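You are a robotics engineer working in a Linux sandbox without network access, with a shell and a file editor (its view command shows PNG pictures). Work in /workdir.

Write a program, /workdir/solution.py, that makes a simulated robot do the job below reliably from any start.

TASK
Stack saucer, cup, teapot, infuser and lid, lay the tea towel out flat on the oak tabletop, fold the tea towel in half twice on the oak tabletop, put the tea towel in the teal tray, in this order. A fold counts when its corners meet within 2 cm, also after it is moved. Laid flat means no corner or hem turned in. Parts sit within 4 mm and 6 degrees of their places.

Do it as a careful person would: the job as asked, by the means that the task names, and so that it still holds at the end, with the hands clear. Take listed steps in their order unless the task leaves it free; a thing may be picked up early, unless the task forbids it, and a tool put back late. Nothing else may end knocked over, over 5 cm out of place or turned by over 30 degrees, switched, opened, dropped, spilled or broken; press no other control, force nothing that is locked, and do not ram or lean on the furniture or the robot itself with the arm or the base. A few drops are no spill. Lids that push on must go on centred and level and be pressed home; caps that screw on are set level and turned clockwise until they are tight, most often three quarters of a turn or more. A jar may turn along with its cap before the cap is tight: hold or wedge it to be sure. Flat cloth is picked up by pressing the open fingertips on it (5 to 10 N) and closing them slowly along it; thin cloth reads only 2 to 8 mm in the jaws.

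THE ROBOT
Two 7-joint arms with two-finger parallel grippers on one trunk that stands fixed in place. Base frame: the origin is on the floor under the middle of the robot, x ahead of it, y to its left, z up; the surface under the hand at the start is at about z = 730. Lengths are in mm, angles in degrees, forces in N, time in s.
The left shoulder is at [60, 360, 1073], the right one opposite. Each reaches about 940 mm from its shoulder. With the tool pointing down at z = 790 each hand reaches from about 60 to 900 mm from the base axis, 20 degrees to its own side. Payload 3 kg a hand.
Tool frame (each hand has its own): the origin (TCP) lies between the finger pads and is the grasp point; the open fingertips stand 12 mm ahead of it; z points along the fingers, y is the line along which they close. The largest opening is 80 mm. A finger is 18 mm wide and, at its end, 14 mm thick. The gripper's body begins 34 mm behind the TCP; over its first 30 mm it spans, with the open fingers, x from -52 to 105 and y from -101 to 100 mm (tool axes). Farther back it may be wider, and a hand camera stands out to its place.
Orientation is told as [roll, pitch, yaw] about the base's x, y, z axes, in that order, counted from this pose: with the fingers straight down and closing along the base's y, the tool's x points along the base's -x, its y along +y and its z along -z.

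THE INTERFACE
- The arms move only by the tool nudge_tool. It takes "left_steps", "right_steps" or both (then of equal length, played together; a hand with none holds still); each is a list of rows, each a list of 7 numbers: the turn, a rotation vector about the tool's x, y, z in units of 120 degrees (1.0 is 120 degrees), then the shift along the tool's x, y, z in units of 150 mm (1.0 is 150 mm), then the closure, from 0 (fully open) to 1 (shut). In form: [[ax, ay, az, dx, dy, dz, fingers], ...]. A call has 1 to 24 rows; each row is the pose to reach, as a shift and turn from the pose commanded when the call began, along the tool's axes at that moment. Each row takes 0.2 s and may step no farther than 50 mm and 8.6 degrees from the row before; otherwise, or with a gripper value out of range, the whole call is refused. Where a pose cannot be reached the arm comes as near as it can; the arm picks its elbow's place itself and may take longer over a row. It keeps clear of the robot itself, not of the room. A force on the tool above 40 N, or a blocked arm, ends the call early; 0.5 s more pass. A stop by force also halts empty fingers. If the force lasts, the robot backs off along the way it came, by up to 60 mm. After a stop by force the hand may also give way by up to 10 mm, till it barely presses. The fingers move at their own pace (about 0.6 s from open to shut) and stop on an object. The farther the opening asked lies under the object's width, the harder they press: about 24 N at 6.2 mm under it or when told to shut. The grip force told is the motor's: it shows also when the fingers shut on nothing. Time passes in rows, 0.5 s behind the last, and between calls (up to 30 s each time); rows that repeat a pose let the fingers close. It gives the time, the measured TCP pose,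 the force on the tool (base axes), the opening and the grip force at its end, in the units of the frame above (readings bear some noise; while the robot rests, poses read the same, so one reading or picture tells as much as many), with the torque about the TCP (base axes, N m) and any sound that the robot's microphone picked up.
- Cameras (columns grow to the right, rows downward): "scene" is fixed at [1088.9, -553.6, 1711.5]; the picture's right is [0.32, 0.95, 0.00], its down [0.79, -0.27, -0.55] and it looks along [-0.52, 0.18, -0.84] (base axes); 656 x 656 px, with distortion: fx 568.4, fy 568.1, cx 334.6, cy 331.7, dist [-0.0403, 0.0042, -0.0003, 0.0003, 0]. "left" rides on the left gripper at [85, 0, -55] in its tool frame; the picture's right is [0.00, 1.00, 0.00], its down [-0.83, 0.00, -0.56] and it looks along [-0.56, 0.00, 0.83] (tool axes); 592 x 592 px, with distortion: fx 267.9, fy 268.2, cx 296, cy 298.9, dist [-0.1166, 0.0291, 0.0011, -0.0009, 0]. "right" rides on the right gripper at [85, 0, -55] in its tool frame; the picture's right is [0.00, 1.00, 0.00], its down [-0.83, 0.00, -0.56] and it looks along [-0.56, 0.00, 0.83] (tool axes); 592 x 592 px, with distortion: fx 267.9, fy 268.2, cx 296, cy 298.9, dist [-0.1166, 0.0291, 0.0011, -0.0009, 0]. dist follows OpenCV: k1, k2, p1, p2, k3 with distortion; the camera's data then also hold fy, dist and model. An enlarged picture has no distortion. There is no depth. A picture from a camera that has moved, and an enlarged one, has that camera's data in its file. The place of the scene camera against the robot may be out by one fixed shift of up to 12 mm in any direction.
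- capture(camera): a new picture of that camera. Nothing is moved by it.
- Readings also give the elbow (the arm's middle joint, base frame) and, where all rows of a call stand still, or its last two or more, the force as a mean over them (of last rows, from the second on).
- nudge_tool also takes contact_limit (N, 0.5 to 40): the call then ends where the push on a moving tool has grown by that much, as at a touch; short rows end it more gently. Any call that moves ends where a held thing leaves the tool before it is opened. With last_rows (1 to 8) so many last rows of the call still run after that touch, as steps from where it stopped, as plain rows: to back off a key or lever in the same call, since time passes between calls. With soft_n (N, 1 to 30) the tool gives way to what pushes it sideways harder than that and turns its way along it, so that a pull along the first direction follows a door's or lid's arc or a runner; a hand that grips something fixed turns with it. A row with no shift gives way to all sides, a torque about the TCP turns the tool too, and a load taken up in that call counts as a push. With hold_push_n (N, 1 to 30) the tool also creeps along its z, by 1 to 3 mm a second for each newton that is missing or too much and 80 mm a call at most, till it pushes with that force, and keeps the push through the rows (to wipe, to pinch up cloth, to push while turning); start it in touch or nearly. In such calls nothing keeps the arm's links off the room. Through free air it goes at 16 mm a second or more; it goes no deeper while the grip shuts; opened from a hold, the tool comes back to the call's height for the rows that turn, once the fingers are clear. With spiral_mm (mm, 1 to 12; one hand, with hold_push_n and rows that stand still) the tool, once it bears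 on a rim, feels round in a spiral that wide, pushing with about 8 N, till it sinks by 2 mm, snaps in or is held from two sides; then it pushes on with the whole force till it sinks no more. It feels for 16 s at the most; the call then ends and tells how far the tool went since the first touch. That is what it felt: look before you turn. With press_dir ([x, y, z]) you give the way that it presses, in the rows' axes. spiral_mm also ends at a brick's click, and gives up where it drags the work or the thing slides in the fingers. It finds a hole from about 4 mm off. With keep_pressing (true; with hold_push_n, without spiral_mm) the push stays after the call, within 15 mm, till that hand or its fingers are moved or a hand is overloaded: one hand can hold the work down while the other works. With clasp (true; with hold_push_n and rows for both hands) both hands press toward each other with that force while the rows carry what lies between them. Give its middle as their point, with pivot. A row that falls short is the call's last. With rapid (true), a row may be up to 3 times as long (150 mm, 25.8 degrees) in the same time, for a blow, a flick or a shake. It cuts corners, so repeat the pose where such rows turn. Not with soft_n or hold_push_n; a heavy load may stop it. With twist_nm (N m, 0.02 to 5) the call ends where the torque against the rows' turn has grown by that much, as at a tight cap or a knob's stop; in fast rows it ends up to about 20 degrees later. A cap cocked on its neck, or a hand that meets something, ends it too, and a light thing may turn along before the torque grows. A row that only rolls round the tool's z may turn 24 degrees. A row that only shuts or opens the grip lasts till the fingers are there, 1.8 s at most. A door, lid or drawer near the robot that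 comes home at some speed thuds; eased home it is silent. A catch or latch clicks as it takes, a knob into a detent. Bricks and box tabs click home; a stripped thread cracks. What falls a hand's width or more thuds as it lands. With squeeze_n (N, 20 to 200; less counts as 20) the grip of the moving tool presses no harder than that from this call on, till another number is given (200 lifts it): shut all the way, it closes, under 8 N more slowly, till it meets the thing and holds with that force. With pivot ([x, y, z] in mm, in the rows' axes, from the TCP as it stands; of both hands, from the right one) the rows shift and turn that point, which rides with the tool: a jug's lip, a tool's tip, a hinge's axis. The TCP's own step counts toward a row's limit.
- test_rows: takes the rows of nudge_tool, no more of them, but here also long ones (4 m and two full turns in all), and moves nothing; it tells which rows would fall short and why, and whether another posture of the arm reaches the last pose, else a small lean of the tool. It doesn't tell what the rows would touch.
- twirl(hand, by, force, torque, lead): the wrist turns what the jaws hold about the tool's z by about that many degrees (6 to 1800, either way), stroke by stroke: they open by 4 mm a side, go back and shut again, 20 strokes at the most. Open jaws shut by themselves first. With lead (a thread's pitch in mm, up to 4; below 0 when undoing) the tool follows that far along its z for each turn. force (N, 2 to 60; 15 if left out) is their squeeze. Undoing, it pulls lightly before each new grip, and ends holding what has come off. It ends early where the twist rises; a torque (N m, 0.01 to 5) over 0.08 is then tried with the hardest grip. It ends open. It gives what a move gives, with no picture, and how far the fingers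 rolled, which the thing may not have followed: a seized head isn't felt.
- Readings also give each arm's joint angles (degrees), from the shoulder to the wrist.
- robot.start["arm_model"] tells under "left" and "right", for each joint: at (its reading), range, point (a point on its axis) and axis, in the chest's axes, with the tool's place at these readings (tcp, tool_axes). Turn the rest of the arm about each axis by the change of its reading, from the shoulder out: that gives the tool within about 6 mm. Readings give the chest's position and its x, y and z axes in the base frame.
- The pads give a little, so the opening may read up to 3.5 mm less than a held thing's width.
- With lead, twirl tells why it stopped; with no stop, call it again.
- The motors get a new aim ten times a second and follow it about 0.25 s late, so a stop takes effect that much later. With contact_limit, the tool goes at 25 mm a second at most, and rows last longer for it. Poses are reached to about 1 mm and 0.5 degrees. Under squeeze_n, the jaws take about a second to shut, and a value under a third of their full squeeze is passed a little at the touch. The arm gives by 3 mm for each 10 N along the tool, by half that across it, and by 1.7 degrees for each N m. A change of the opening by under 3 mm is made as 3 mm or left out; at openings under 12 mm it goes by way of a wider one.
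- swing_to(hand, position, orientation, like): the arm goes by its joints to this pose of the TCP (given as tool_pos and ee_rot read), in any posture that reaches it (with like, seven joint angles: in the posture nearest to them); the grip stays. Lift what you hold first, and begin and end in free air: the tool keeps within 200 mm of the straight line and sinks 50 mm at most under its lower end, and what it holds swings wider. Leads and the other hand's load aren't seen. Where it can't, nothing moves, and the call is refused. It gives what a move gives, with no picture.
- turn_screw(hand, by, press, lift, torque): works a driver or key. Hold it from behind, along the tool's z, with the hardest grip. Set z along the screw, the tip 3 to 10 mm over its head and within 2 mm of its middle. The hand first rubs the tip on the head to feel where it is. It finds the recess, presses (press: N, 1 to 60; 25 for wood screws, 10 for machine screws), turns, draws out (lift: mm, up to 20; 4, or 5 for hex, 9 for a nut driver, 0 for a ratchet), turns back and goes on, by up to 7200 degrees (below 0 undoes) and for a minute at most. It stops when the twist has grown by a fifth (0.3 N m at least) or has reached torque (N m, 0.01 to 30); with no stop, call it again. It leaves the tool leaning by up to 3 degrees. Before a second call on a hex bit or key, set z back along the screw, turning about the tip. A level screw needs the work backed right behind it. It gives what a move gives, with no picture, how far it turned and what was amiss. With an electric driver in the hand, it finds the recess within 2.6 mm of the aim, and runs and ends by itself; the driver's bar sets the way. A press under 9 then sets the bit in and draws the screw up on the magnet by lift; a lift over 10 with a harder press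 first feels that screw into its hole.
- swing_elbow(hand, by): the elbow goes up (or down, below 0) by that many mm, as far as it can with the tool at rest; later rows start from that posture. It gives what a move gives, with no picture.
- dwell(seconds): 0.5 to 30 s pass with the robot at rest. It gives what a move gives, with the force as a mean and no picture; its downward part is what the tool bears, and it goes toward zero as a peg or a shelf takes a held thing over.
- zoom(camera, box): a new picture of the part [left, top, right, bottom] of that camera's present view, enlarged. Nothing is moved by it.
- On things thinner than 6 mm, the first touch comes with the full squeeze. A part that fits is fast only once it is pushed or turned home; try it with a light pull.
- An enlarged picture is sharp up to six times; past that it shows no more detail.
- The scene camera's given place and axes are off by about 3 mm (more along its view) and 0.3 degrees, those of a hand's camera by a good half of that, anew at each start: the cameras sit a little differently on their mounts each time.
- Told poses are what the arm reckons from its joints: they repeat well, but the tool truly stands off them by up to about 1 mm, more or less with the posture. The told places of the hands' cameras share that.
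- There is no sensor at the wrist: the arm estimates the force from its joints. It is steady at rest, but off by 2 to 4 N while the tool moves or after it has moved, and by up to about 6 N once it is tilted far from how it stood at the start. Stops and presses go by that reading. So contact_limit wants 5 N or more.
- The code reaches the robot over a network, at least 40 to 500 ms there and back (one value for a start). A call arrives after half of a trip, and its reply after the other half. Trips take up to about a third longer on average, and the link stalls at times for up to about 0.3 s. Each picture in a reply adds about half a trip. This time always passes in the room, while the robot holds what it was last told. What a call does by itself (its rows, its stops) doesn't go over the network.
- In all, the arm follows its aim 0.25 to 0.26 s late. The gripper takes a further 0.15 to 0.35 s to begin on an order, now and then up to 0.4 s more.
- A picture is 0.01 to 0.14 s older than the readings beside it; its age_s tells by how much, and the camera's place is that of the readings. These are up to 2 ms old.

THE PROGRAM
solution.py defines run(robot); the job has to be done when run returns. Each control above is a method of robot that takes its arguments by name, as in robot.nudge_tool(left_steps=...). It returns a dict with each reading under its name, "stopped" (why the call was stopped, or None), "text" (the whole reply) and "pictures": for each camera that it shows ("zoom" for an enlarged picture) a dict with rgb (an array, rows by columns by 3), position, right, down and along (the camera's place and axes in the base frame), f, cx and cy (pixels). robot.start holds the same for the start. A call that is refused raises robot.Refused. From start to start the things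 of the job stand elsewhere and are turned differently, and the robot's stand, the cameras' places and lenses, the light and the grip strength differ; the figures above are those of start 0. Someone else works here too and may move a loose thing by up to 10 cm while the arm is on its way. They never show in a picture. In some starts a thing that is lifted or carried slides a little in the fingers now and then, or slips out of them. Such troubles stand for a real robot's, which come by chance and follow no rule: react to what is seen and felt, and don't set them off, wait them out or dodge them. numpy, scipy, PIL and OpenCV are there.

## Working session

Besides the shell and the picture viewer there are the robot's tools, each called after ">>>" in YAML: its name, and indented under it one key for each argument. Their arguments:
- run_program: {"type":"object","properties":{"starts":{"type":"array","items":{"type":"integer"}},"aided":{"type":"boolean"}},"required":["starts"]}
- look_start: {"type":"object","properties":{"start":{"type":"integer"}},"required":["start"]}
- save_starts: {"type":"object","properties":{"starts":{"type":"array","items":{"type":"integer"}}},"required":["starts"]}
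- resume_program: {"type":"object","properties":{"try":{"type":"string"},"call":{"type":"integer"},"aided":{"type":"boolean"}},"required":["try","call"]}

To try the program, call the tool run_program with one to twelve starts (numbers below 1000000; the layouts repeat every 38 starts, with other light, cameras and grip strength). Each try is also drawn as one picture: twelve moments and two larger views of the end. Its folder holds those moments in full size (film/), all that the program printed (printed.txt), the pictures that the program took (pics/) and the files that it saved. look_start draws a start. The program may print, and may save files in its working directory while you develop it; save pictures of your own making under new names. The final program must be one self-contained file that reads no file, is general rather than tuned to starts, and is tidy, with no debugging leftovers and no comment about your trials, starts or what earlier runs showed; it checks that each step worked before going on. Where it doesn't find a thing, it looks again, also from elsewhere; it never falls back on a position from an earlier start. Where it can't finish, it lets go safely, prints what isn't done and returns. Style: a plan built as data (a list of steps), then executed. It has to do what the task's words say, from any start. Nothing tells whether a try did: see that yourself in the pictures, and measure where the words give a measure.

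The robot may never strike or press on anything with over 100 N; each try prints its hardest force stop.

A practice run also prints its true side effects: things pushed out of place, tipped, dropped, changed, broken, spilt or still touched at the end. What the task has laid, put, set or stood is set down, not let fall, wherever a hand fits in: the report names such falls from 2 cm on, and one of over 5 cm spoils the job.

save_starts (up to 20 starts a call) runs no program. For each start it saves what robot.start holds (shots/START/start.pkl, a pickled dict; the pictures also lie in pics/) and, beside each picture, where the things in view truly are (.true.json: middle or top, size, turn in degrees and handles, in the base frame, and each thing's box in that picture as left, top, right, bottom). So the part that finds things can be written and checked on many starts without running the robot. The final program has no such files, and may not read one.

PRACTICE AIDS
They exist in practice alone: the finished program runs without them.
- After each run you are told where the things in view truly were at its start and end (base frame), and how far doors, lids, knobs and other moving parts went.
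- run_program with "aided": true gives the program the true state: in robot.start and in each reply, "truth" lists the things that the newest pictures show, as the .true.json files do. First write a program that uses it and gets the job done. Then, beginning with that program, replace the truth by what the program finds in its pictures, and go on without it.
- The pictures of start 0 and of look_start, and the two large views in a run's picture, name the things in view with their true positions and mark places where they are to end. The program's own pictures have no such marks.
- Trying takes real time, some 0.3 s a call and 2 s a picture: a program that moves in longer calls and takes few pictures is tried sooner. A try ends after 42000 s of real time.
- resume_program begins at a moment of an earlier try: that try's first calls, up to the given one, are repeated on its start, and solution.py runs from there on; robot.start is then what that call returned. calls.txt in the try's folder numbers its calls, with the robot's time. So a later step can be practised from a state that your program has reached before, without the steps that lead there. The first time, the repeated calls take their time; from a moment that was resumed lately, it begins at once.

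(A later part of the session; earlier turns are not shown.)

```bash
cd /workdir; cat dev/core.py
```

```text
import time
from dataclasses import dataclass
from functools import partial
from itertools import combinations, product

import cv2
import numpy as np
from scipy import ndimage, optimize
from scipy.spatial.transform import Rotation

HANDS = ("left", "right")
TABLE_Z = 730.0
UP = np.array([0.0, 0.0, 1.0])
TOOL_DOWN = np.diag([-1.0, 1.0, -1.0])
SHOULDER = {"left": np.array([60.0, 360.0, 1073.0]), "right": np.array([60.0, -360.0, 1073.0])}
CAMERA_AT = np.array([85.0, 0.0, -55.0])
CAMERA_AXES = np.array([[0.0, 1.0, 0.0], [-0.8281, 0.0, -0.5606], [-0.5606, 0.0, 0.8281]])
TIP = 12.0
OPEN = 80.0
HAND_BODY = np.array([(x, y, z) for x in (-35, 35) for y in (-101, -50, 0, 50, 101) for z in (-34, -100)]
                     + [(x, y, z) for x in (-52, 70, 105) for y in (-22, 22) for z in (-34, -85)]
                     + [(55 * np.cos(a), 55 * np.sin(a), z) for a in np.arange(8) * np.pi / 4 for z in (-140, -210)])
BALLS = np.array([50.0, 50.0, 42.0, 55.0, 62.0, 65.0, 60.0, 60.0, 65.0, 70.0, 85.0])
LEANS = np.array(sorted(np.arange(-36.0, 66.0, 4.0), key=abs))
IMPOSSIBLE = 1e4


# ---------------------------------------------------------------- geometry

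def norm(v):
    return np.linalg.norm(v, axis=-1)


def unit(v):
    v = np.asarray(v, float)
    return v / np.maximum(norm(v), 1e-9)[..., None]


def wrap(angle, period=360.0):
    return (angle + period / 2) % period - period / 2


def heading(v):
    return np.degrees(np.arctan2(v[..., 1], v[..., 0]))


def bearing(angle):
    angle = np.radians(angle)
    return np.stack([np.cos(angle), np.sin(angle), 0.0 * angle], -1)


def lacking(value, wanted, scale=10.0):
    """A cost that grows as a value falls short of what is wanted."""
    return (np.maximum(wanted - value, 0.0) / scale) ** 2


def ramp(x, low, high):
    return np.clip((x - low) / (high - low), 0.0, 1.0)


def at_height(p, z):
    return np.asarray(p, float) * [1.0, 1.0, 0.0] + UP * z


def turn(axis, angle):
    x, y, z = unit(axis)
    cross = np.array([[0.0, -z, y], [z, 0.0, -x], [-y, x, 0.0]])
    return np.eye(3) + np.sin(np.radians(angle)) * cross + (1 - np.cos(np.radians(angle))) * cross @ cross


def tipped(axis):
    """The shortest turn that takes the vertical to this axis."""
    return turn((-axis[1], axis[0], 0.0), np.degrees(np.arccos(np.clip(axis[2], -1, 1))))


def angle_between(a, b):
    return float(np.degrees(Rotation.from_matrix(a.T @ b).magnitude()))


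def tool_axes(yaw, lean=0.0, toward=None):
    """Fingers down at this yaw, then leant so that they point toward the given heading."""
    toward = yaw if toward is None else toward
    return turn(bearing(toward - 90), lean) @ turn(UP, yaw) @ TOOL_DOWN


def yaw_of(axes):
    """The yaw that tool_axes was given for these axes."""
    return heading(tipped(-axes[:, 2]).T @ axes[:, 1]) - 90.0


def other(hand):
    return "left" if hand == "right" else "right"


def azimuth(hand, p):
    return heading(p - SHOULDER[hand])


def wrist_roll(hand, p, yaw):
    """How far the last joint stands from the middle of its range at this yaw (it ends at 164)."""
    return wrap(yaw - azimuth(hand, p) - (45.0 if hand == "right" else -45.0))


def wrist_centre(hand, p, pointing):
    """Where the arm's wrist is when the fingers point this way at p."""
    forearm = unit(bearing(azimuth(hand, p - 207.0 * pointing)) - 0.3 * UP)
    return p - 207.0 * pointing - 88.0 * unit(forearm - pointing * np.sum(forearm * pointing, -1, keepdims=True))


def spare_reach(hand, p, pointing=-UP):
    """How far the arm is from being fully stretched or fully bent."""
    distance = norm(wrist_centre(hand, p, pointing) - SHOULDER[hand])
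    return np.minimum(distance - 228.0, 712.0 - distance)


def strain(hand, p, axes):
    """A cost that grows as a pose nears the limits of the arm and is huge beyond them."""
    spare = (spare_reach(hand, p, axes[:, 2]) / 40.0, (160.0 - abs(wrist_roll(hand, p, yaw_of(axes)))) / 30.0)
    return sum(30.0 * lacking(x, 1.0, 1.0) + (x < 0) * IMPOSSIBLE for x in spare)


def pointing_for_reach(hand, p, aside=0.0):
    """The way the tool points at p with the least lean along the arm, and whether it reaches at all."""
    p, leans = p[..., None, :], np.radians(LEANS)[:, None]
    pointings = unit(bearing(azimuth(hand, p)) * np.sin(leans) - UP * np.cos(leans) + (aside * np.ones(3))[..., None, :])
    spare = np.minimum(spare_reach(hand, p, pointings), 10.0)
    return np.take_along_axis(pointings, np.argmax(spare, -1)[..., None, None], -2)[..., 0, :], spare.max(-1) > 5.0


def leant_for_reach(hand, p, yaw, aside=0.0):
    return tipped(-pointing_for_reach(hand, p, aside)[0]) @ tool_axes(yaw)


def tool_sides(pointing, yaw):
    """The ways from a tool's axis to its camera and along which it closes."""
    across = unit(np.cross(bearing(yaw), pointing))
    return np.cross(across, pointing), across


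def arm_balls(hand, p, pointing, yaw):
    """The middles of balls, with the radii BALLS, that cover the arm from the gripper to the shoulder."""
    shoulder, wrist = SHOULDER[hand], wrist_centre(hand, p, pointing)
    outward, distance = unit(wrist - shoulder), np.clip(norm(wrist - shoulder), 100.0, 718.0)[..., None]
    along = (326.0 ** 2 - 393.0 ** 2 + distance ** 2) / (2 * distance)
    elbow = shoulder + outward * along + unit(UP - outward * outward[..., 2:]) * np.sqrt(326.0 ** 2 - along ** 2)
    body, (camera, across) = p - 66.0 * pointing, tool_sides(pointing, yaw)
    return np.stack(np.broadcast_arrays(body - 62.0 * across, body + 62.0 * across, body + 70.0 * camera,
                                        p - 130.0 * pointing, p - 207.0 * pointing, *np.linspace(wrist, elbow, 4),
                                        (elbow + shoulder) / 2, shoulder), -2)


def posed_balls(hand, p, axes):
    return arm_balls(hand, p, axes[:, 2], yaw_of(axes))


def arm_gap(first, second):
    """How far the balls of two arms stay apart; a single point stands for a shoulder."""
    radii = BALLS[:, None] + BALLS[-second.shape[-2]:]
    return (norm(first[..., :, None, :] - second[..., None, :, :]) - radii).min((-1, -2))


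def crowding(first, second):
    """A cost that grows as the two arms near each other."""
    gap = arm_gap(first, second)
    return lacking(gap, 110.0, 12.0) + (gap < 12.0) * IMPOSSIBLE


def column_cost(balls):
    """A cost that grows as a hand nears the columns that the arms stand on."""
    hand = balls[..., :5, :]
    room = np.min([norm((hand - top)[..., :2]) - BALLS[:5] for top in SHOULDER.values()], 0)
    return lacking(np.maximum(room, hand[..., 2] - 1050.0).min(-1), 125.0, 3.0)


def hand_points(p, axes, gap):
    """Points on the outside of the fingers, the gripper, its camera and the wrist."""
    fingers = [(x, side * (gap / 2 + y), z) for x in (-9, 9) for side in (-1, 1)
               for y, z in ((0, TIP), (14, TIP), (22, -15))]
    return p + np.vstack([fingers, HAND_BODY]) @ axes.T


# ---------------------------------------------------------------- cameras

class View:
    """A picture with its camera model. A hand's camera is given the opening of its fingers.

    tones holds redness, yellowness and brightness, all logarithmic so that shade changes only the last.
    """

    def __init__(self, picture, gap=None):
        self.rgb = np.asarray(picture["rgb"])
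        self.origin = np.asarray(picture["position"], float)
        self.axes = np.array([picture["right"], picture["down"], picture["along"]], float)
        self.focal = np.array([picture["f"], picture.get("fy") or picture["f"]], float)
        self.centre = np.array([picture["cx"], picture["cy"]], float)
        dist = picture.get("dist")
        self.dist = np.zeros(5) if dist is None else np.asarray(dist, float)
        self.gap = gap
        r, g, b = np.moveaxis(np.log(cv2.GaussianBlur(self.rgb.astype(np.float32), (0, 0), 0.7) + 4.0), -1, 0)
        self.tones = np.stack([r - g, g - b, (r + g + b) / 3], -1)

    def distort(self, xy):
        k1, k2, p1, p2, k3 = self.dist
        x, y = xy[..., 0], xy[..., 1]
        r2 = np.minimum(x * x + y * y, 6.0)
        k = 1 + r2 * (k1 + r2 * (k2 + r2 * k3))
        return np.stack([x * k + 2 * p1 * x * y + p2 * (r2 + 2 * x * x),
                         y * k + p1 * (r2 + 2 * y * y) + 2 * p2 * x * y], -1)

    def slopes(self, points):
        local = (np.asarray(points, float) - self.origin) @ self.axes.T
        return local[..., :2] / np.maximum(local[..., 2:], 1e-3)

    def project(self, points):
        return self.distort(self.slopes(points)) * self.focal + self.centre

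    def sample(self, image, points):
        """The image's values at these points, and which of them lie in the picture clear of the hand."""
        xy = self.slopes(points)
        pixels = self.distort(xy) * self.focal + self.centre
        seen = np.all((pixels >= 1) & (pixels <= np.array(self.rgb.shape[1::-1]) - 2), -1)
        if self.gap is not None:
            across, down = np.abs(xy[..., 0]), xy[..., 1]
            beside = across * (100.0 - 45.0 * np.clip(down - 0.3, 0, 1)) - self.gap / 2
            seen &= (down < 0.2) | ((down < 0.72) & ((beside < -3.0) | (beside > 22.0 + 45.0 * (down - 0.2))))
        flat = np.clip(pixels, -9, 9999).reshape(-1, 2).astype(np.float32)
        padded = np.resize(flat, (len(flat) // 1024 + 1, 1024, 2))
        values = cv2.remap(image, padded, None, cv2.INTER_LINEAR, borderMode=cv2.BORDER_REPLICATE)
        return values.reshape(-1, *image.shape[2:])[:len(flat)].reshape(seen.shape + image.shape[2:]), seen


# ---------------------------------------------------------------- motion

class Rig:
    """The robot, driven by absolute poses in the base frame."""

    def __init__(self, robot):
        self.robot = robot
        self.reading = robot.start
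        self.aim = {hand: self.pose(hand) for hand in HANDS}
        self.gap = {hand: self.width(hand) if self.width(hand) > 10 else 0.0 for hand in HANDS}
        self.cast = {}

    def call(self, control, **arguments):
        reply = getattr(self.robot, control)(**arguments)
        if "left_tool_pos" in reply:
            self.reading = reply
        return reply

    def pose(self, hand):
        rotation = Rotation.from_euler("xyz", self.reading[hand + "_ee_rot"], degrees=True)
        return np.array(self.reading[hand + "_tool_pos"], float), rotation.as_matrix() @ TOOL_DOWN

    def width(self, hand):
        return float(self.reading[hand + "_width"])

    def force(self, hand):
        return np.array(self.reading.get(hand + "_mean force", self.reading[hand + "_wrist_force"]), float)

    def view(self, camera, picture):
        view = View(picture, self.width(camera) if camera in HANDS else None)
        view.tones -= self.cast.get(camera, 0.0)
        return view

    def capture(self, camera):
        return self.view(camera, self.call("capture", camera=camera)["pictures"][camera])

    def zoom(self, hand, point, radius):
        """An enlarged picture of the hand's camera that shows so many mm round a point."""
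        p, axes = self.pose(hand)
        lens = View(self.robot.start["pictures"][hand])
        local = CAMERA_AXES @ (axes.T @ (point - p) - CAMERA_AT)
        half = float(np.clip(lens.focal[0] * radius * norm(local) / local[2] ** 2, 50, 290))
        middle = np.clip(lens.distort(local[:2] / local[2]) * lens.focal + lens.centre, half, lens.rgb.shape[0] - half)
        box = [int(x) for x in (*(middle - half), *(middle + half))]
        return self.view(hand, self.call("zoom", camera=hand, box=box)["pictures"]["zoom"])

    def samples(self, legs, step, swing):
        """Cuts legs ({hand: (position, axes, gap)}, None = as before) into rows that the arms may take."""
        hands = [hand for hand in HANDS if any(hand in leg for leg in legs)]
        now = {hand: (*self.aim[hand], self.gap[hand]) for hand in hands}
        rows = []
        for leg in legs:
            goal = {}
            for hand in hands:
                wanted = tuple(leg.get(hand, ())) + (None,) * 3
                goal[hand] = tuple(old if new is None else new for old, new in zip(now[hand], wanted))
            count = leg.get("rows", 1)
            for hand in hands:
                count = max(count, norm(goal[hand][0] - now[hand][0]) / step,
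                            angle_between(now[hand][1], goal[hand][1]) / swing)
            count = int(np.ceil(count - 0.01))
            for share in np.arange(1, count + 1) / max(count, 1):
                row = {}
                for hand in hands:
                    (p, axes, gap), (q, goal_axes, goal_gap) = now[hand], goal[hand]
                    spin = Rotation.from_matrix(axes.T @ goal_axes).as_rotvec()
                    row[hand] = (p + (q - p) * share, axes @ Rotation.from_rotvec(spin * share).as_matrix(),
                                 gap + (goal_gap - gap) * share)
                rows.append(row)
            now = goal
        return rows

    def steps(self, hand, rows):
        """A hand's rows as the robot takes them, with turns that go on past half a round."""
        (origin, base), spin, steps = self.aim[hand], np.zeros(3), []
        for p, axes, gap in (row[hand] for row in rows):
            short = Rotation.from_matrix(base.T @ axes).as_rotvec(degrees=True)
            spin = min(short, short - 360.0 * unit(short), key=lambda option: norm(option - spin))
            closure = np.clip(round(1 - gap / OPEN, 6), 0, 1)
            steps.append([float(v) for v in (*spin / 120.0, *base.T @ (p - origin) / 150.0, closure)])
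        return steps

    def play(self, legs, step=48.0, swing=8.4, **options):
        """Runs the legs. Tells whether the hands got to their end."""
        rows = self.samples(legs, step, swing)
        while rows:
            part, rows = rows[:21], rows[21:]
            reply = self.call("nudge_tool", **{hand + "_steps": self.steps(hand, part) for hand in part[0]}, **options)
            arrived = not reply["stopped"]
            for hand, (p, axes, gap) in part[-1].items():
                true_p, true_axes = self.pose(hand)
                near = norm(true_p - p) < 15.0 and angle_between(true_axes, axes) < 4.0
                exact = near and not reply["stopped"] and "hold_push_n" not in options
                self.aim[hand] = (p, axes) if exact else (true_p, true_axes)
                self.gap[hand] = gap
                arrived = arrived and near
            if not arrived:
                return False
        return True

    def can(self, legs):
        """Whether the arms would get through these legs without coming near each other."""
        gaps = [arm_gap(*(posed_balls(hand, *row.get(hand, self.aim[hand])[:2]) for hand in HANDS))
                for row in [{}] + self.samples(legs, 60.0, 30.0)]
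        if min(gaps) < min(5.0, gaps[0] - 3.0):
            return False
        rows = self.samples(legs, 1500.0, 200.0)[:24]
        reply = self.call("test_rows", **{hand + "_steps": self.steps(hand, rows) for hand in rows[0]})
        return not any("would fall short" in key for key in reply)

    def settle(self, *hands):
        """Lets the hands come to rest and counts further steps from where they truly are."""
        self.play([{hand: () for hand in hands}])
        for hand in hands:
            self.aim[hand] = self.pose(hand)

    def route(self, hand, start, goal, gap=None, parts=4):
        """Poses from start to goal that keep off the shoulder and turn the wrist the way its joint allows."""
        ends = [(norm(p[:2] - SHOULDER[hand][:2]), azimuth(hand, p), p[2], wrist_roll(hand, p, yaw_of(axes)),
                 *axes[:, 2]) for p, axes in (start, goal)]
        poses = []
        for radius, angle, z, roll, *pointing in np.linspace(*np.array(ends), parts + 1)[1:-1]:
            p = at_height(SHOULDER[hand] + bearing(angle) * radius, z)
            yaw = roll - wrist_roll(hand, p, 0.0)
            axes = tipped(-unit(pointing)) @ tool_axes(yaw)
            poses.append((p, axes if spare_reach(hand, p, axes[:, 2]) > 4.0 else leant_for_reach(hand, p, yaw), gap))
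        return poses + [(*goal, gap)]

    def move(self, hand, *poses, **options):
        return self.play([{hand: pose} for pose in poses], **options)
```

```bash
cd /workdir; cat dev/job.py dev/cloth.py
```

```text
# ---------------------------------------------------------------- the workplace

RANKS = np.array([0, 1, 2, 3, 5, 7, 10, 15, 22, 32, 50, 80, 120, 200])


class Failed(Exception):
    """A step did not come out as it should."""


class Job:
    """The robot together with what it has found out about the table."""

    def __init__(self, robot):
        self.rig = Rig(robot)
        self.table = self.tray = self.tea_tray = None
        self.placings, self.homes, self.under = {}, {}, {}
        self.towel = self.outline = self.crease = None
        self.cornered, self.rounds, self.respread = set(), 0, 0
        self.failures = []

    def holds(self, hand):
        return self.rig.gap[hand] < 8.0 and self.rig.width(hand) > 0.6

    def free_hands(self):
        return [hand for hand in HANDS if not self.holds(hand)]

    def posts(self, skip=()):
        """What stands on the table, as upright cylinders: x, y, radius, top."""
        posts = [(0.0, 0.0, 0.0, 0.0)]
        for part, placing in self.placings.items():
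            if part not in skip:
                posts.append((*placing.foot[:2], part.radius, placing.foot[2] + part.height))
                posts += [(*(placing.foot + bearing(placing.handle) * r)[:2], 8.0, placing.foot[2] + h + 6.0)
                          for r, h in part.limbs]
        for frame, half, height in ((self.tray, TRAY_HALF, TRAY_RIM), (self.tea_tray, TEA_TRAY_HALF, TEA_TRAY_RIM)):
            if frame:
                rim = frame.grid(*half, half[0] / 8)
                posts += [(*p[:2], 6.0, TABLE_Z + height) for p in (*rim[0], *rim[-1], *rim[:, 0], *rim[:, -1])]
        return np.array(posts)

    def clearance(self, p, axes, gap, posts):
        """How far the hand stays from the posts, from the table and from whatever lies beyond its far edge."""
        points = hand_points(p, axes, gap)
        beside = norm(points[:, None, :2] - posts[:, :2]) - posts[:, 2]
        room = min(np.maximum(beside, points[:, None, 2] - posts[:, 3]).min(),
                   points[-len(HAND_BODY):, 2].min() - TABLE_Z)
        return min(room, TABLE_HALF[0] - self.table.local(points)[:, 0].max()) if self.table else room

    def pose_cost(self, hand, p, axes, gap, posts):
        """The arm's strain in a pose plus a cost for coming near anything, the other arm included if it is busy."""
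        cost = strain(hand, p, axes)
        if cost < IMPOSSIBLE:
            room = self.clearance(p, axes, gap, posts)
            cost += 10.0 * lacking(room, 25.0) + (room < 4.0) * IMPOSSIBLE
            arm = posed_balls(other(hand), *self.rig.aim[other(hand)])
            balls = posed_balls(hand, p, axes)
            cost += crowding(balls, arm if self.holds(other(hand)) else arm[-1:]) + column_cost(balls)
        return cost

    def turn_cost(self, hand, p, axes):
        """A small cost for the turn of the wrist that the way to a pose takes."""
        here, now = self.rig.aim[hand]
        return abs(wrist_roll(hand, p, yaw_of(axes)) - wrist_roll(hand, here, yaw_of(now))) / 30.0

    def way(self, hand, p, axes, gap):
        """The poses of the lowest way to a pose that passes over everything."""
        here, now = self.rig.aim[hand]
        posts = self.posts()
        for floor in np.arange(TABLE_Z + 60.0, TABLE_Z + 330.0, 40.0):
            start, goal = ((at_height(q, max(q[2], floor)), r) for q, r in ((here, now), (p, axes)))
            poses = self.rig.route(hand, start, goal, gap, 8)
            if all(self.clearance(q, r, OPEN, posts) > 25.0 for q, r, _ in poses):
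                break
        return [start, *self.rig.route(hand, start, goal, gap), (p, axes)]

    def legs_to(self, goals):
        """The legs that take empty hands to poses, given as {hand: (position, axes, gap)}."""
        ways = {hand: self.way(hand, *goal) for hand, goal in goals.items()}
        return [dict(zip(ways, poses), rows=0) for poses in zip(*ways.values())] + [{hand: () for hand in goals}]

    def go(self, goals):
        if not self.rig.play(self.legs_to(goals)):
            raise Failed("the way of the " + " and the ".join(goals) + " hand was barred")

    def go_to_best(self, options):
        """Takes a hand to the cheapest option (cost, hand, position, axes) that a dry run finds a way to."""
        options = sorted((option for option in options if option[0] < IMPOSSIBLE), key=lambda option: option[0])
        for rank in RANKS[RANKS < len(options)]:
            _, hand, p, axes = options[rank]
            self.park(other(hand))
            if self.rig.can(self.legs_to({hand: (p, axes, OPEN)})):
                self.go({hand: (p, axes, OPEN)})
                return hand
        raise Failed("no hand gets to where it could look from")

    def park(self, *hands):
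        """Takes those of these hands that are free out of the way."""
        goals = {}
        for hand in hands:
            angle = 50.0 if hand == "left" else -50.0
            p = at_height(SHOULDER[hand] + bearing(angle) * 350.0, 1090.0)
            if not self.holds(hand) and norm(self.rig.aim[hand][0] - p) > 20.0:
                goals[hand] = (p, tool_axes(angle), OPEN)
        for _ in range(3):
            if not goals or self.rig.can(self.legs_to(goals)):
                break
            for hand in goals:
                self.back_away(hand)
        if goals:
            self.go(goals)

    def back_away(self, hand):
        """Moves a hand a little, the way that takes its arm farthest from the other one."""
        rig, posts, options = self.rig, self.posts(), []
        (p, axes), arm = rig.aim[hand], posed_balls(other(hand), *self.rig.aim[other(hand)])
        room = min(self.clearance(p, axes, rig.gap[hand], posts) - 1.0, 20.0)
        for angle, up in product(np.arange(0.0, 360.0, 30.0), (0.0, 60.0, 140.0)):
            q = p + bearing(angle) * 130.0 + UP * up
            pose = (q, leant_for_reach(hand, q, yaw_of(axes)))
            if all(self.clearance(*row[hand], posts) > room for row in rig.samples([{hand: pose}], 30.0, 15.0)):
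                options.append((strain(hand, *pose) - arm_gap(posed_balls(hand, *pose), arm), pose))
        options.sort(key=lambda option: option[0])
        for rank in RANKS[RANKS < len(options)]:
            if rig.can([{hand: options[rank][1]}]):
                rig.move(hand, options[rank][1])
                return

    def look(self, target, distance):
        """A picture of a point from above, by the hand that gets there best."""
        posts, options = self.posts(), []
        for hand, yaw, lean in product(self.free_hands(), np.arange(0.0, 360.0, 20.0), (-17.0, -8.0, 0.0, 10.0, 20.0, 30.0)):
            axes = tool_axes(yaw, lean)
            p = target - axes @ (unit((-0.3, 0.0, 1.0)) * distance + CAMERA_AT)
            cost = self.pose_cost(hand, p, axes, OPEN, posts) + self.turn_cost(hand, p, axes) + (lean + 17.0) / 2
            options.append((cost + norm(p - self.rig.aim[hand][0]) / 60.0, hand, p, axes))
        return self.capture(self.go_to_best(options))

    def hover(self, target, distance, hands=HANDS, last=None):
        """Takes a hand over a point, so that its wrist can turn half round there, to about the yaw last."""
        posts, options = self.posts(), []
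        for hand, yaw, lean in product(hands, np.arange(0.0, 360.0, 15.0), (0.0, -12.0, 12.0, -24.0, 24.0)):
            pair = [tool_axes(yaw + half_turn, lean, azimuth(hand, target)) for half_turn in (180.0, 0.0)]
            p = target - pair[0][:, 2] * distance
            cost = sum(self.pose_cost(hand, p, axes, OPEN, posts) for axes in pair) + abs(lean)
            cost += self.turn_cost(hand, p, pair[0]) + (0.0 if last is None else abs(wrap(yaw - last)) / 10.0)
            options.append((cost + norm(p - self.rig.aim[hand][0]) / 60.0, hand, p, pair[0]))
        return self.go_to_best(options)

    def turn_half_round(self, hand):
        """Two looks half a turn apart cancel how the camera sits on its mount."""
        p, axes = self.rig.aim[hand]
        roll = np.copysign(90.0, wrist_roll(hand, p, yaw_of(axes)))
        self.rig.move(hand, (p, axes @ turn(UP, roll)), (p, axes @ turn(UP, 2 * roll)), (), swing=20.0)

    def capture(self, camera):
        """A picture in white light; a camera's first one of the tabletop tells its colour cast."""
        view = self.rig.capture(camera)
        if self.table and camera not in self.rig.cast:
            cast = colour_cast(view, self.table)
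            if cast is not None:
                self.rig.cast[camera] = cast
                view.tones -= cast
        return view


def see_tray(job):
    """Finds the teal tray again, since it may have been moved."""
    views = []
    for place in (job.tray.centre, job.table.at(-60.0, -220.0), job.table.at(60.0, -240.0)):
        views.append(job.look(place, 400.0))
        tray = find_tray(views, job.table, tealness, TRAY_HALF, TRAY_RIM)
        if tray:
            note('tray seen', tray, job.tray)
            job.tray = tray
            return
    raise Failed("the teal tray was not found")


def survey(job):
    """Finds the table, the trays and the tea things."""
    rig = job.rig
    views = [rig.view(camera, picture) for camera, picture in rig.robot.start["pictures"].items()]
    job.table = job.table or find_table(views)
    if job.table is None:
        job.park(*HANDS)
        views += [rig.capture("scene")] + [job.look(np.array([520.0, y, TABLE_Z]), 420.0) for y in (-250.0, 250.0)]
        job.table = find_table(views)
    if job.table is None:
        raise Failed("the table was not found")
    views = [job.look(job.table.at(-60.0, v), 400.0) for v in (-220.0, 240.0)]
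    job.table = find_table(views + [rig.view("scene", rig.robot.start["pictures"]["scene"])]) or job.table
    for u, v in ((40.0, 280.0), (-60.0, 0.0), (-150.0, 300.0), (60.0, -240.0)):
        views.append(job.look(job.table.at(u, v), 370.0))
        job.tray = find_tray(views, job.table, tealness, TRAY_HALF, TRAY_RIM)
        job.tea_tray = find_tray(views, job.table, brownness, TEA_TRAY_HALF, TEA_TRAY_RIM)
        job.placings = search_parts(views, PARTS, job.table)
        if job.tray and job.tea_tray and len(job.placings) == len(PARTS):
            break
    else:
        raise Failed("a tray or one of the tea things was not found")
    for part in (CUP, TEAPOT):
        job.placings[part].handle = handle_heading(views, part, job.placings[part])
    job.towel = job.table.at(-60.0, 0.0)


# ---------------------------------------------------------------- seeing the towel

TOWEL = np.array([392.0, 270.0])


def yellowness(view):
    red, yellow, _ = np.moveaxis(view.tones, -1, 0)
    return (ramp(yellow - red, 0.28, 0.62) * ramp(red, -0.2, -0.05)).astype(np.float32)


def outer_contour(mask):
    """The columns and rows round a mask's largest patch."""
    return max(cv2.findContours(mask.astype(np.uint8), cv2.RETR_EXTERNAL, cv2.CHAIN_APPROX_NONE)[0], key=len)[:, 0]


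@dataclass
class Tip:
    """A pointed place of the outline, with ways to pinch it: a cost, the middle and the tool's yaw."""
    point: np.ndarray
    angle: float
    pinches: list


class Outline:
    """The towel as it shows from above: its area, its middle, and points 2 mm apart round its rim."""
    CELL = 1.5

    def __init__(self, views, table):
        points = table.grid(TABLE_HALF[0] + 45.0, TABLE_HALF[1], self.CELL, 2.0)[:-int(45.0 / self.CELL)]
        cover, count = pooled(views, [yellowness(view) for view in views], points)
        labels, number = ndimage.label(ndimage.binary_opening(ndimage.gaussian_filter(cover, 0.7) > 0.5))
        sizes = np.bincount(labels.ravel(), minlength=2)[1:] * self.CELL ** 2
        if sizes.max() < 1500.0:
            raise Failed("the towel was not seen")
        mask = ndimage.binary_fill_holes(labels == np.argmax(sizes) + 1)
        self.area, self.middle = mask.sum() * self.CELL ** 2, points[mask].mean(0)
        columns, rows = outer_contour(mask).T
        rim = ndimage.gaussian_filter1d(points[rows, columns], 1.0, axis=0, mode="wrap")
        length = np.cumsum(norm(rim - np.roll(rim, 1, 0)))
        chosen = np.searchsorted(length, np.arange(0.0, length[-1], 2.0))
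        self.rim, self.sure = rim[chosen], ndimage.binary_erosion(count > 0, iterations=3, border_value=1)[rows, columns][chosen]
        if np.cross(self.rim, np.roll(self.rim, -1, 0))[:, 2].sum() < 0:
            self.rim, self.sure = self.rim[::-1], self.sure[::-1]
        self.rim += np.cross(unit(np.roll(self.rim, -2, 0) - np.roll(self.rim, 2, 0)), UP) * self.CELL / 2

    def tips(self):
        rim, count = self.rim, len(self.rim)
        ahead, behind = np.roll(rim, -18, 0) - rim, np.roll(rim, 18, 0) - rim
        angle = (heading(behind) - heading(ahead)) % 360.0
        sharpest = (angle == ndimage.minimum_filter1d(angle, 31, mode="wrap")) & (angle < 140.0)
        tips = []
        for i in np.flatnonzero(sharpest & ndimage.minimum_filter1d(self.sure, 31, mode="wrap")):
            pinches = []
            for way in (1, -1):
                near, middle, far, across = (rim[(i + way * k) % count] for k in (4, 15, 27, -15))
                inward = np.cross(UP, unit(far - near)) * way
                point = middle + inward * min(12.0, norm(across - middle) / 2)
                pinches += [(abs(skew) / 4.0, point, heading(inward) + skew) for skew in (0.0, -20.0, 20.0)]
            inward = unit(unit(ahead[i]) + unit(behind[i]))
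            pinches += [(12.0, rim[i] + inward * 34.0, heading(inward) + 90.0), (18.0, rim[i] + inward * 34.0, heading(inward))]
            tips.append(Tip(rim[i], angle[i], pinches))
        return tips

    def box(self, angle):
        """The frame and the size of the rectangle that the rim follows, with u nearest to this heading."""
        centre, _, turned = cv2.minAreaRect(self.rim[:, :2].astype(np.float32))
        frame = Frame((*centre, 0.0), angle + wrap(turned - angle, 90.0))
        for _ in range(3):
            local = frame.local(self.rim)[:, :2]
            half, sides, slopes = np.abs(local).max(0), np.zeros((2, 2)), []
            for axis, sign in product((0, 1), (-1, 1)):
                on = (local[:, axis] * sign > half[axis] / 2) & (np.abs(local[:, 1 - axis]) < 0.7 * half[1 - axis])
                along, out = local[on, 1 - axis], local[on, axis]
                if on.sum() < 10:
                    return frame, 2 * half
                sides[axis, (sign + 1) // 2] = np.median(out)
                slopes.append((np.polyfit(along, out, 1)[0] * (1 if axis else -1), half[1 - axis] ** 2))
            slope = np.average(np.array(slopes)[:, 0], weights=np.array(slopes)[:, 1])
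            frame = Frame(frame.at(*sides.mean(1)), frame.angle + np.degrees(np.arctan(slope)))
        return frame, sides[:, 1] - sides[:, 0]

    def edges_across(self, frame, u, band=25.0):
        """Where the rim lies on both sides of a frame's u axis, near this place along it."""
        local = frame.local(self.rim)
        near = local[np.abs(local[:, 0] - u) < band, 1]
< truncated lines 293-309 >
...  views.append(job.capture(hand))
            job.turn_half_round(hand)
            views.append(job.capture(hand))
        else:
            views.append(job.look(place, 430.0))
        try:
            outline = Outline(views, job.table)
        except Failed:
            continue
        job.towel = outline.middle
        note('towel', outline)
        if outline.sure.mean() > 0.97 or len(views) > 3:
            return outline
    raise Failed("the towel was not found")


def lower_tips(view, guess):
    """Rays to the lowest places of the hanging towel's outline in a picture, with the outline's angle at each.

    Cloth seen edge-on is pale, so the outline takes in whatever is faintly yellow and joins the plainly yellow part.
    """
    across = np.cross(unit(at_height(guess - view.origin, 0.0)), UP)
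    points = guess + np.arange(-200.0, 200.0)[:, None] * across + np.arange(-150.0, 310.0)[:, None, None] * UP
    tones, seen = view.sample(view.tones, points)
    red, yellow, _ = np.moveaxis(tones, -1, 0)
    labels = ndimage.label(seen & (yellow - red > 0.45) & (red > -0.1))[0]
    plain = np.isin(labels, np.flatnonzero(np.bincount(labels.ravel())[1:] > 300) + 1)
    if not plain.any():
        raise Failed("the hanging towel was not seen")
    tint, away = yellow - 0.7 * np.abs(red), ndimage.distance_transform_edt(~plain)
    faint = seen & (away < 55.0) & (tint > np.median(tint[(away > 25.0) & (away < 90.0)]) + 0.1)
    tips = []
    for mask in (plain, faint | plain):
        labels = ndimage.label(mask, np.ones((3, 3)))[0]
        rim = outer_contour(labels == np.argmax(np.bincount(labels[plain])))
        before, after = (unit(np.roll(rim, way * 14, 0) - rim) for way in (1, -1))
        angle = np.degrees(np.arccos(np.clip(np.sum(before * after, -1), -1.0, 1.0)))
        height = rim[:, 1] + angle / 8.0
        lowest = (height == ndimage.minimum_filter1d(height, 41, mode="wrap")) & (height < height.min() + 70.0)
        tips += [(unit(points[rim[i, 1], rim[i, 0]] - view.origin), angle[i])
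                 for i in sorted(np.flatnonzero(lowest), key=height.take)[:3]]
    return tips


def lowest_point(views, guess):
    """The lowest place of the hanging towel on which the views agree, and whether it is plainly a corner."""
    sightings, options = [[(view.origin, *tip) for tip in lower_tips(view, guess)] for view in views], []
    for some in [sightings, *combinations(sightings, 2)]:
        for origins, rays, angles in (zip(*tips) for tips in product(*some)):
            off_ray = [np.eye(3) - np.outer(ray, ray) for ray in rays]
            point = np.linalg.solve(sum(off_ray), sum(x @ origin for x, origin in zip(off_ray, origins)))
            apart = max(norm(x @ (point - origin)) for x, origin in zip(off_ray, origins))
            doubt = 8.0 * apart if some is sightings else 24.0 * apart + 60.0
            cost = point[2] + doubt + max(angles) / 4.0 + IMPOSSIBLE * (norm(point - guess) > 330.0)
            options.append((cost, point, doubt < 100.0 and max(angles) < 130.0))
    return min(options, key=lambda option: option[0])[1:]


# ---------------------------------------------------------------- handling cloth

@dataclass
class Grip:
    """How to pinch: the fingers' gap when set down and when the pleat stands, their rise then, and their last gap.

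    A fold is held lightly, since a hard squeeze makes the layers slide on each other.
    """
    gap: float
    narrow: float
    rise: float
    shut: float


PINCH_FORCE = 9.0
NIP = Grip(42.0, 14.0, 3.0, 0.0)
WIDE_NIP = Grip(56.0, 16.0, 3.0, 0.0)
ONE_LAYER = Grip(50.0, 18.0, 3.5, 3.3)
TWO_LAYERS = Grip(54.0, 20.0, 2.0, 5.4)
SCOOP = Grip(60.0, 22.0, 3.0, 0.0)


def clear_of_trays(job, points):
    return np.minimum(job.tray.outside(TRAY_HALF, points), job.tea_tray.outside(TEA_TRAY_HALF, points))


def clear_of_china(job, points, radius=0.0):
    """How far points, or level discs round them, are from the tea things with their handles."""
    room = np.inf
    for part, placing in job.placings.items():
        reach = max([part.radius] + [r for r, _ in part.limbs]) / 2 + part.radius / 2
        beside = norm((points - placing.foot)[..., :2]) - reach - radius
        room = np.minimum(room, np.maximum(beside, points[..., 2] - placing.foot[2] - part.height))
    return room


def arm_room(job, hand, p, axes):
    """How far a whole arm stays above the trays and off the tea things."""
    undersides = posed_balls(hand, p, axes) - UP * BALLS[:, None]
    return min(clear_of_china(job, undersides, BALLS).min(), undersides[:, 2].min() - TABLE_Z - TRAY_RIM)


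def asides(stage):
    """How two hands that are close lean their tools toward each other, which keeps the arms apart.

    Hands that stand back to back, with their cameras outward, need little of that.
    """
    if len(stage) == 1:
        return dict.fromkeys(stage, 0.0)
    line = at_height(stage["right"][0] - stage["left"][0], 0.0)
    inward = {"left": unit(line), "right": -unit(line)}
    backs = sum(ramp(np.sum(bearing(stage[hand][1]) * inward[hand], -1), 0.8, 0.95) for hand in HANDS)
    lean = 0.36 * ramp(304.0 - 62.0 * backs - norm(line), 0.0, 55.0)
    return {hand: inward[hand] * lean[..., None] for hand in HANDS}


def poses_of(stage):
    return {hand: (stage[hand][0], leant_for_reach(hand, *stage[hand], aside)) for hand, aside in asides(stage).items()}


def headroom(job, p, pointing, yaw):
    """How far the lower corners of the gripper's body stay above the table and off the trays."""
    camera, across = tool_sides(pointing, yaw)
    corners = np.array([p - 34.0 * pointing + x * camera + y * across for x, y, z in HAND_BODY if z == -34.0])
    heights = corners[..., 2] - TABLE_Z
    return np.min([np.maximum(frame.outside(half, corners), heights - top) for frame, half, top in (
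        (job.table, TABLE_HALF, 0.0), (job.tray, TRAY_HALF, TRAY_RIM + 6.0), (job.tea_tray, TEA_TRAY_HALF, TEA_TRAY_RIM + 6.0))], (0, 1))


def stage_cost(job, stage, upright=30.0):
    """The cost of hands at places, given as {hand: (positions, yaws)} for any number of candidates at once."""
    cost, arms = 0.0, []
    for hand, aside in asides(stage).items():
        p, yaw = stage[hand]
        pointing, reached = pointing_for_reach(hand, p, aside)
        arms.append(arm_balls(hand, p, pointing, yaw))
        cost = cost + upright * (1.0 - np.sum(pointing * unit(aside - UP), -1)) + ~reached * IMPOSSIBLE
        cost = cost + lacking(160.0 - np.abs(wrist_roll(hand, p, yaw)), 25.0, 4.0) + column_cost(arms[-1])
        room = clear_of_china(job, arms[-1][..., :6, :] - UP * 35.0, 45.0).min(-1)
        cost = cost + lacking(room, 35.0, 4.0) + lacking(room, 20.0, 1.0)
        cost = cost + lacking(headroom(job, p, pointing, yaw), 11.0, 0.3)
        cost = cost + lacking(np.maximum(clear_of_trays(job, p), p[..., 2] - TABLE_Z - 15.0), 55.0, 1.5)
        cost = cost + lacking(p[..., 0], 230.0) + lacking(-job.table.local(p)[..., 0], 125.0 - TABLE_HALF[0], 2.0)
    return cost + crowding(*arms, *(SHOULDER[other(hand)][None] for hand in stage if len(stage) == 1))


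def candidate(index, shape, stage):
    """One candidate's stage out of a stage of many."""
    return {hand: (np.broadcast_to(p, (*shape, 3))[index], np.broadcast_to(yaw, shape)[index])
            for hand, (p, yaw) in stage.items()}


def legs_through(job, stages):
    """Legs through stages, with the tools leant for reach. Two hands turn round each other without parting."""
    now = {hand: (p, yaw_of(axes)) for hand, (p, axes) in job.rig.aim.items()}
    legs = []
    for stage in stages:
        rolls = {hand: [wrist_roll(hand, *now[hand]), wrist_roll(hand, *stage[hand])] for hand in stage}
        parts = max(max(abs(rolls[hand][1] - rolls[hand][0]) / 60.0, norm(p - now[hand][0]) / 170.0)
                    for hand, (p, _) in stage.items())
        for share in np.linspace(0.0, 1.0, int(parts) + 2)[1:]:
            places = {hand: now[hand][0] + (p - now[hand][0]) * share for hand, (p, _) in stage.items()}
            if len(stage) == 2:
                spans = [at_height(x["left"][0] - x["right"][0], 0.0) for x in (now, stage)]
                angle = heading(spans[0]) + wrap(heading(spans[1]) - heading(spans[0])) * share
                half = bearing(angle) * np.interp(share, (0, 1), norm(spans)) / 2
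                middle = (places["left"] + places["right"]) / 2
                places = {hand: at_height(middle + half * side, places[hand][2]) for hand, side in zip(HANDS, (1, -1))}
            legs.append(poses_of({hand: (p, np.interp(share, (0, 1), rolls[hand]) - wrist_roll(hand, p, 0.0))
                                  for hand, p in places.items()}))
        now.update(stage)
    return legs


def choose(job, what, costs, legs_of):
    """The index of the cheapest candidate whose legs clear everything and pass a dry run."""
    order, posts = np.argsort(costs, axis=None), job.posts()
    for flat in order[RANKS[RANKS < len(order)]]:
        index = np.unravel_index(flat, costs.shape)
        if costs[index] < IMPOSSIBLE:
            legs = legs_of(index)
            rows = job.rig.samples(legs, 60.0, 30.0)[1:]
            room = min(job.clearance(p, axes, 20.0, posts) for row in rows for p, axes, _ in row.values())
            note('choose', what[:22], costs[index], room, [(hand[0], job.table.local(p).astype(int), int(wrap(yaw_of(y) - job.table.angle))) for hand, (p, y) in legs[-1].items()] if room > 8 else '')
            if room > 8.0 and job.rig.can(legs):
                return index
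    raise Failed("no way was found to " + what)


def convey(job, stages, step=40.0):
    """Takes the cloth through stages and checks that the hands still have it."""
    arrived = job.rig.play(legs_through(job, stages), step=step)
    note('convey', 'towel')
    if not all(job.holds(hand) for stage in stages for hand in stage):
        raise Failed("the towel slipped out of the fingers")
    if not arrived:
        raise Failed("the hands did not get through with the towel")


def raised(job, hands, h):
    """The stage in which the hands have risen, if need be, to a height above the table."""
    aims = {hand: job.rig.aim[hand] for hand in hands}
    return {hand: (at_height(p, max(p[2], TABLE_Z + h)), yaw_of(axes)) for hand, (p, axes) in aims.items()}


def press_poses(job, hand, ways, gap):
    """Costs and poses for setting both fingertips on the cloth, from ways to do so: a cost, the middle and the yaw."""
    posts, options = job.posts(), []
    for (extra, point, yaw), half_turn, lean in product(ways, (0.0, 180.0), (0.0, 10.0, -10.0, 20.0, -20.0, 30.0, -30.0)):
        axes = tool_axes(yaw + half_turn, lean)
        p = at_height(point, TABLE_Z + 2.0 - TIP * axes[2, 2] + 9.0 * abs(axes[2, 0]))
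        cost = extra + job.pose_cost(hand, p, axes, gap, posts) + abs(lean)
        if cost < IMPOSSIBLE:
            options.append((cost + job.turn_cost(hand, p, axes) / 4, {hand: (p, axes)}))
    return options


def press_pairs(job, ways, gap):
    """The same for both hands at once, from each hand's ways."""
    options = [press_poses(job, hand, ways[hand], gap) for hand in HANDS]
    if not all(options):
        return []
    left, right = (np.array([posed_balls(hand, *poses[hand]) for _, poses in some]) for hand, some in zip(HANDS, options))
    crowds = crowding(left[:, None], right) / 2
    return [(a[0] + b[0] + crowd, {**a[1], **b[1]})
            for (a, b), crowd in zip(product(*options), crowds.ravel()) if crowd < IMPOSSIBLE / 2]


def reachable(job, options, gap):
    """The poses of the cheapest option (cost, {hand: pose}) that a dry run finds a way to."""
    options = sorted((option for option in options if option[0] < IMPOSSIBLE), key=lambda option: option[0])
    for rank in RANKS[RANKS < len(options)]:
        poses = options[rank][1]
        job.park(*(hand for hand in HANDS if hand not in poses or rank > 2))
        above = {hand: (p + UP * 60.0, axes, gap) for hand, (p, axes) in poses.items()}
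        if job.rig.can(job.legs_to(above) + [poses]):
            note('reach', rank, options[rank][0], [(hand[0], job.table.local(p)[:2], yaw_of(axes) - job.table.angle, np.degrees(np.arccos(-axes[2, 2] * 0.999999))) for hand, (p, axes) in poses.items()])
            return poses
    raise Failed("the hands do not get to the towel")


def press(job, poses, gap, force, narrow=None):
    """Presses the open fingertips on the cloth at poses ({hand: (position, axes)}) and may slowly narrow their gap."""
    rig, job.outline = job.rig, None
    job.go({hand: (p + UP * 60.0, axes, gap) for hand, (p, axes) in poses.items()})
    rig.play([{hand: (p + UP * h,) for hand, (p, _) in poses.items()} for h in (12.0, 4.0)], step=26.0)
    downs = {hand: -axes[2] for hand, (_, axes) in poses.items()}
    alike = np.ptp(list(downs.values()), axis=0).max() < 0.2
    for hands in [list(poses)] if alike else [[hand] for hand in poses]:
        legs = [dict(dict.fromkeys(hands, ()), rows=6)]
        if narrow:
            legs.append(dict(dict.fromkeys(hands, (None, None, narrow)), rows=int((gap - narrow) / 4.0)))
        rig.play(legs, hold_push_n=force, press_dir=[float(x) for x in unit(sum(downs[hand] for hand in hands))])


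def pinch(job, poses, grip):
    """Gathers a pleat at poses, takes the pressure off and closes on it. Tells whether every hand has it."""
    rig = job.rig
    job.cornered -= set(poses)
    press(job, poses, grip.gap, PINCH_FORCE, grip.narrow)
    rig.play([dict({hand: (rig.aim[hand][0] + UP * (grip.rise + 0.45 * PINCH_FORCE),) for hand in poses}, rows=2)])
    rig.settle(*poses)
    rig.play([dict(dict.fromkeys(poses, (None, None, grip.shut)), rows=3), dict.fromkeys(poses, ())])
    note('pinch', [(rig.width(hand), rig.reading[hand + '_finger_force']) for hand in poses], 'towel')
    return all(job.holds(hand) for hand in poses)


def release(job, hands, gap=50.0, onward=()):
    """Opens the hands and lifts them away, after going onward through any stages, which tips the pleat over."""
    rig = job.rig
    if not hands:
        return
    job.cornered -= set(hands)
    rig.play([dict.fromkeys(hands, (None, None, gap))])
    legs = legs_through(job, onward) or [{hand: (rig.aim[hand][0] + UP * 8.0,) for hand in hands}]
    rig.play(legs + [{hand: (pose[0] + UP * 80.0,) for hand, pose in legs[-1].items()}], step=30.0)


def stretch(job, longest):
    """Parts the hands slowly until the cloth between them is taut. Gives how far apart they then are."""
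    rig = job.rig
    span = rig.aim["left"][0] - rig.aim["right"][0]
    outward = unit(span) * max(longest - norm(span), 6.0) / 2
    stage = {hand: (rig.aim[hand][0] + outward * side, yaw_of(rig.aim[hand][1])) for hand, side in zip(HANDS, (1, -1))}
    rig.play([poses_of(stage)], step=10.0, contact_limit=6.0)
    note('stretch', norm(rig.pose("left")[0] - rig.pose("right")[0]), 'towel')
    return norm(rig.pose("left")[0] - rig.pose("right")[0])
```

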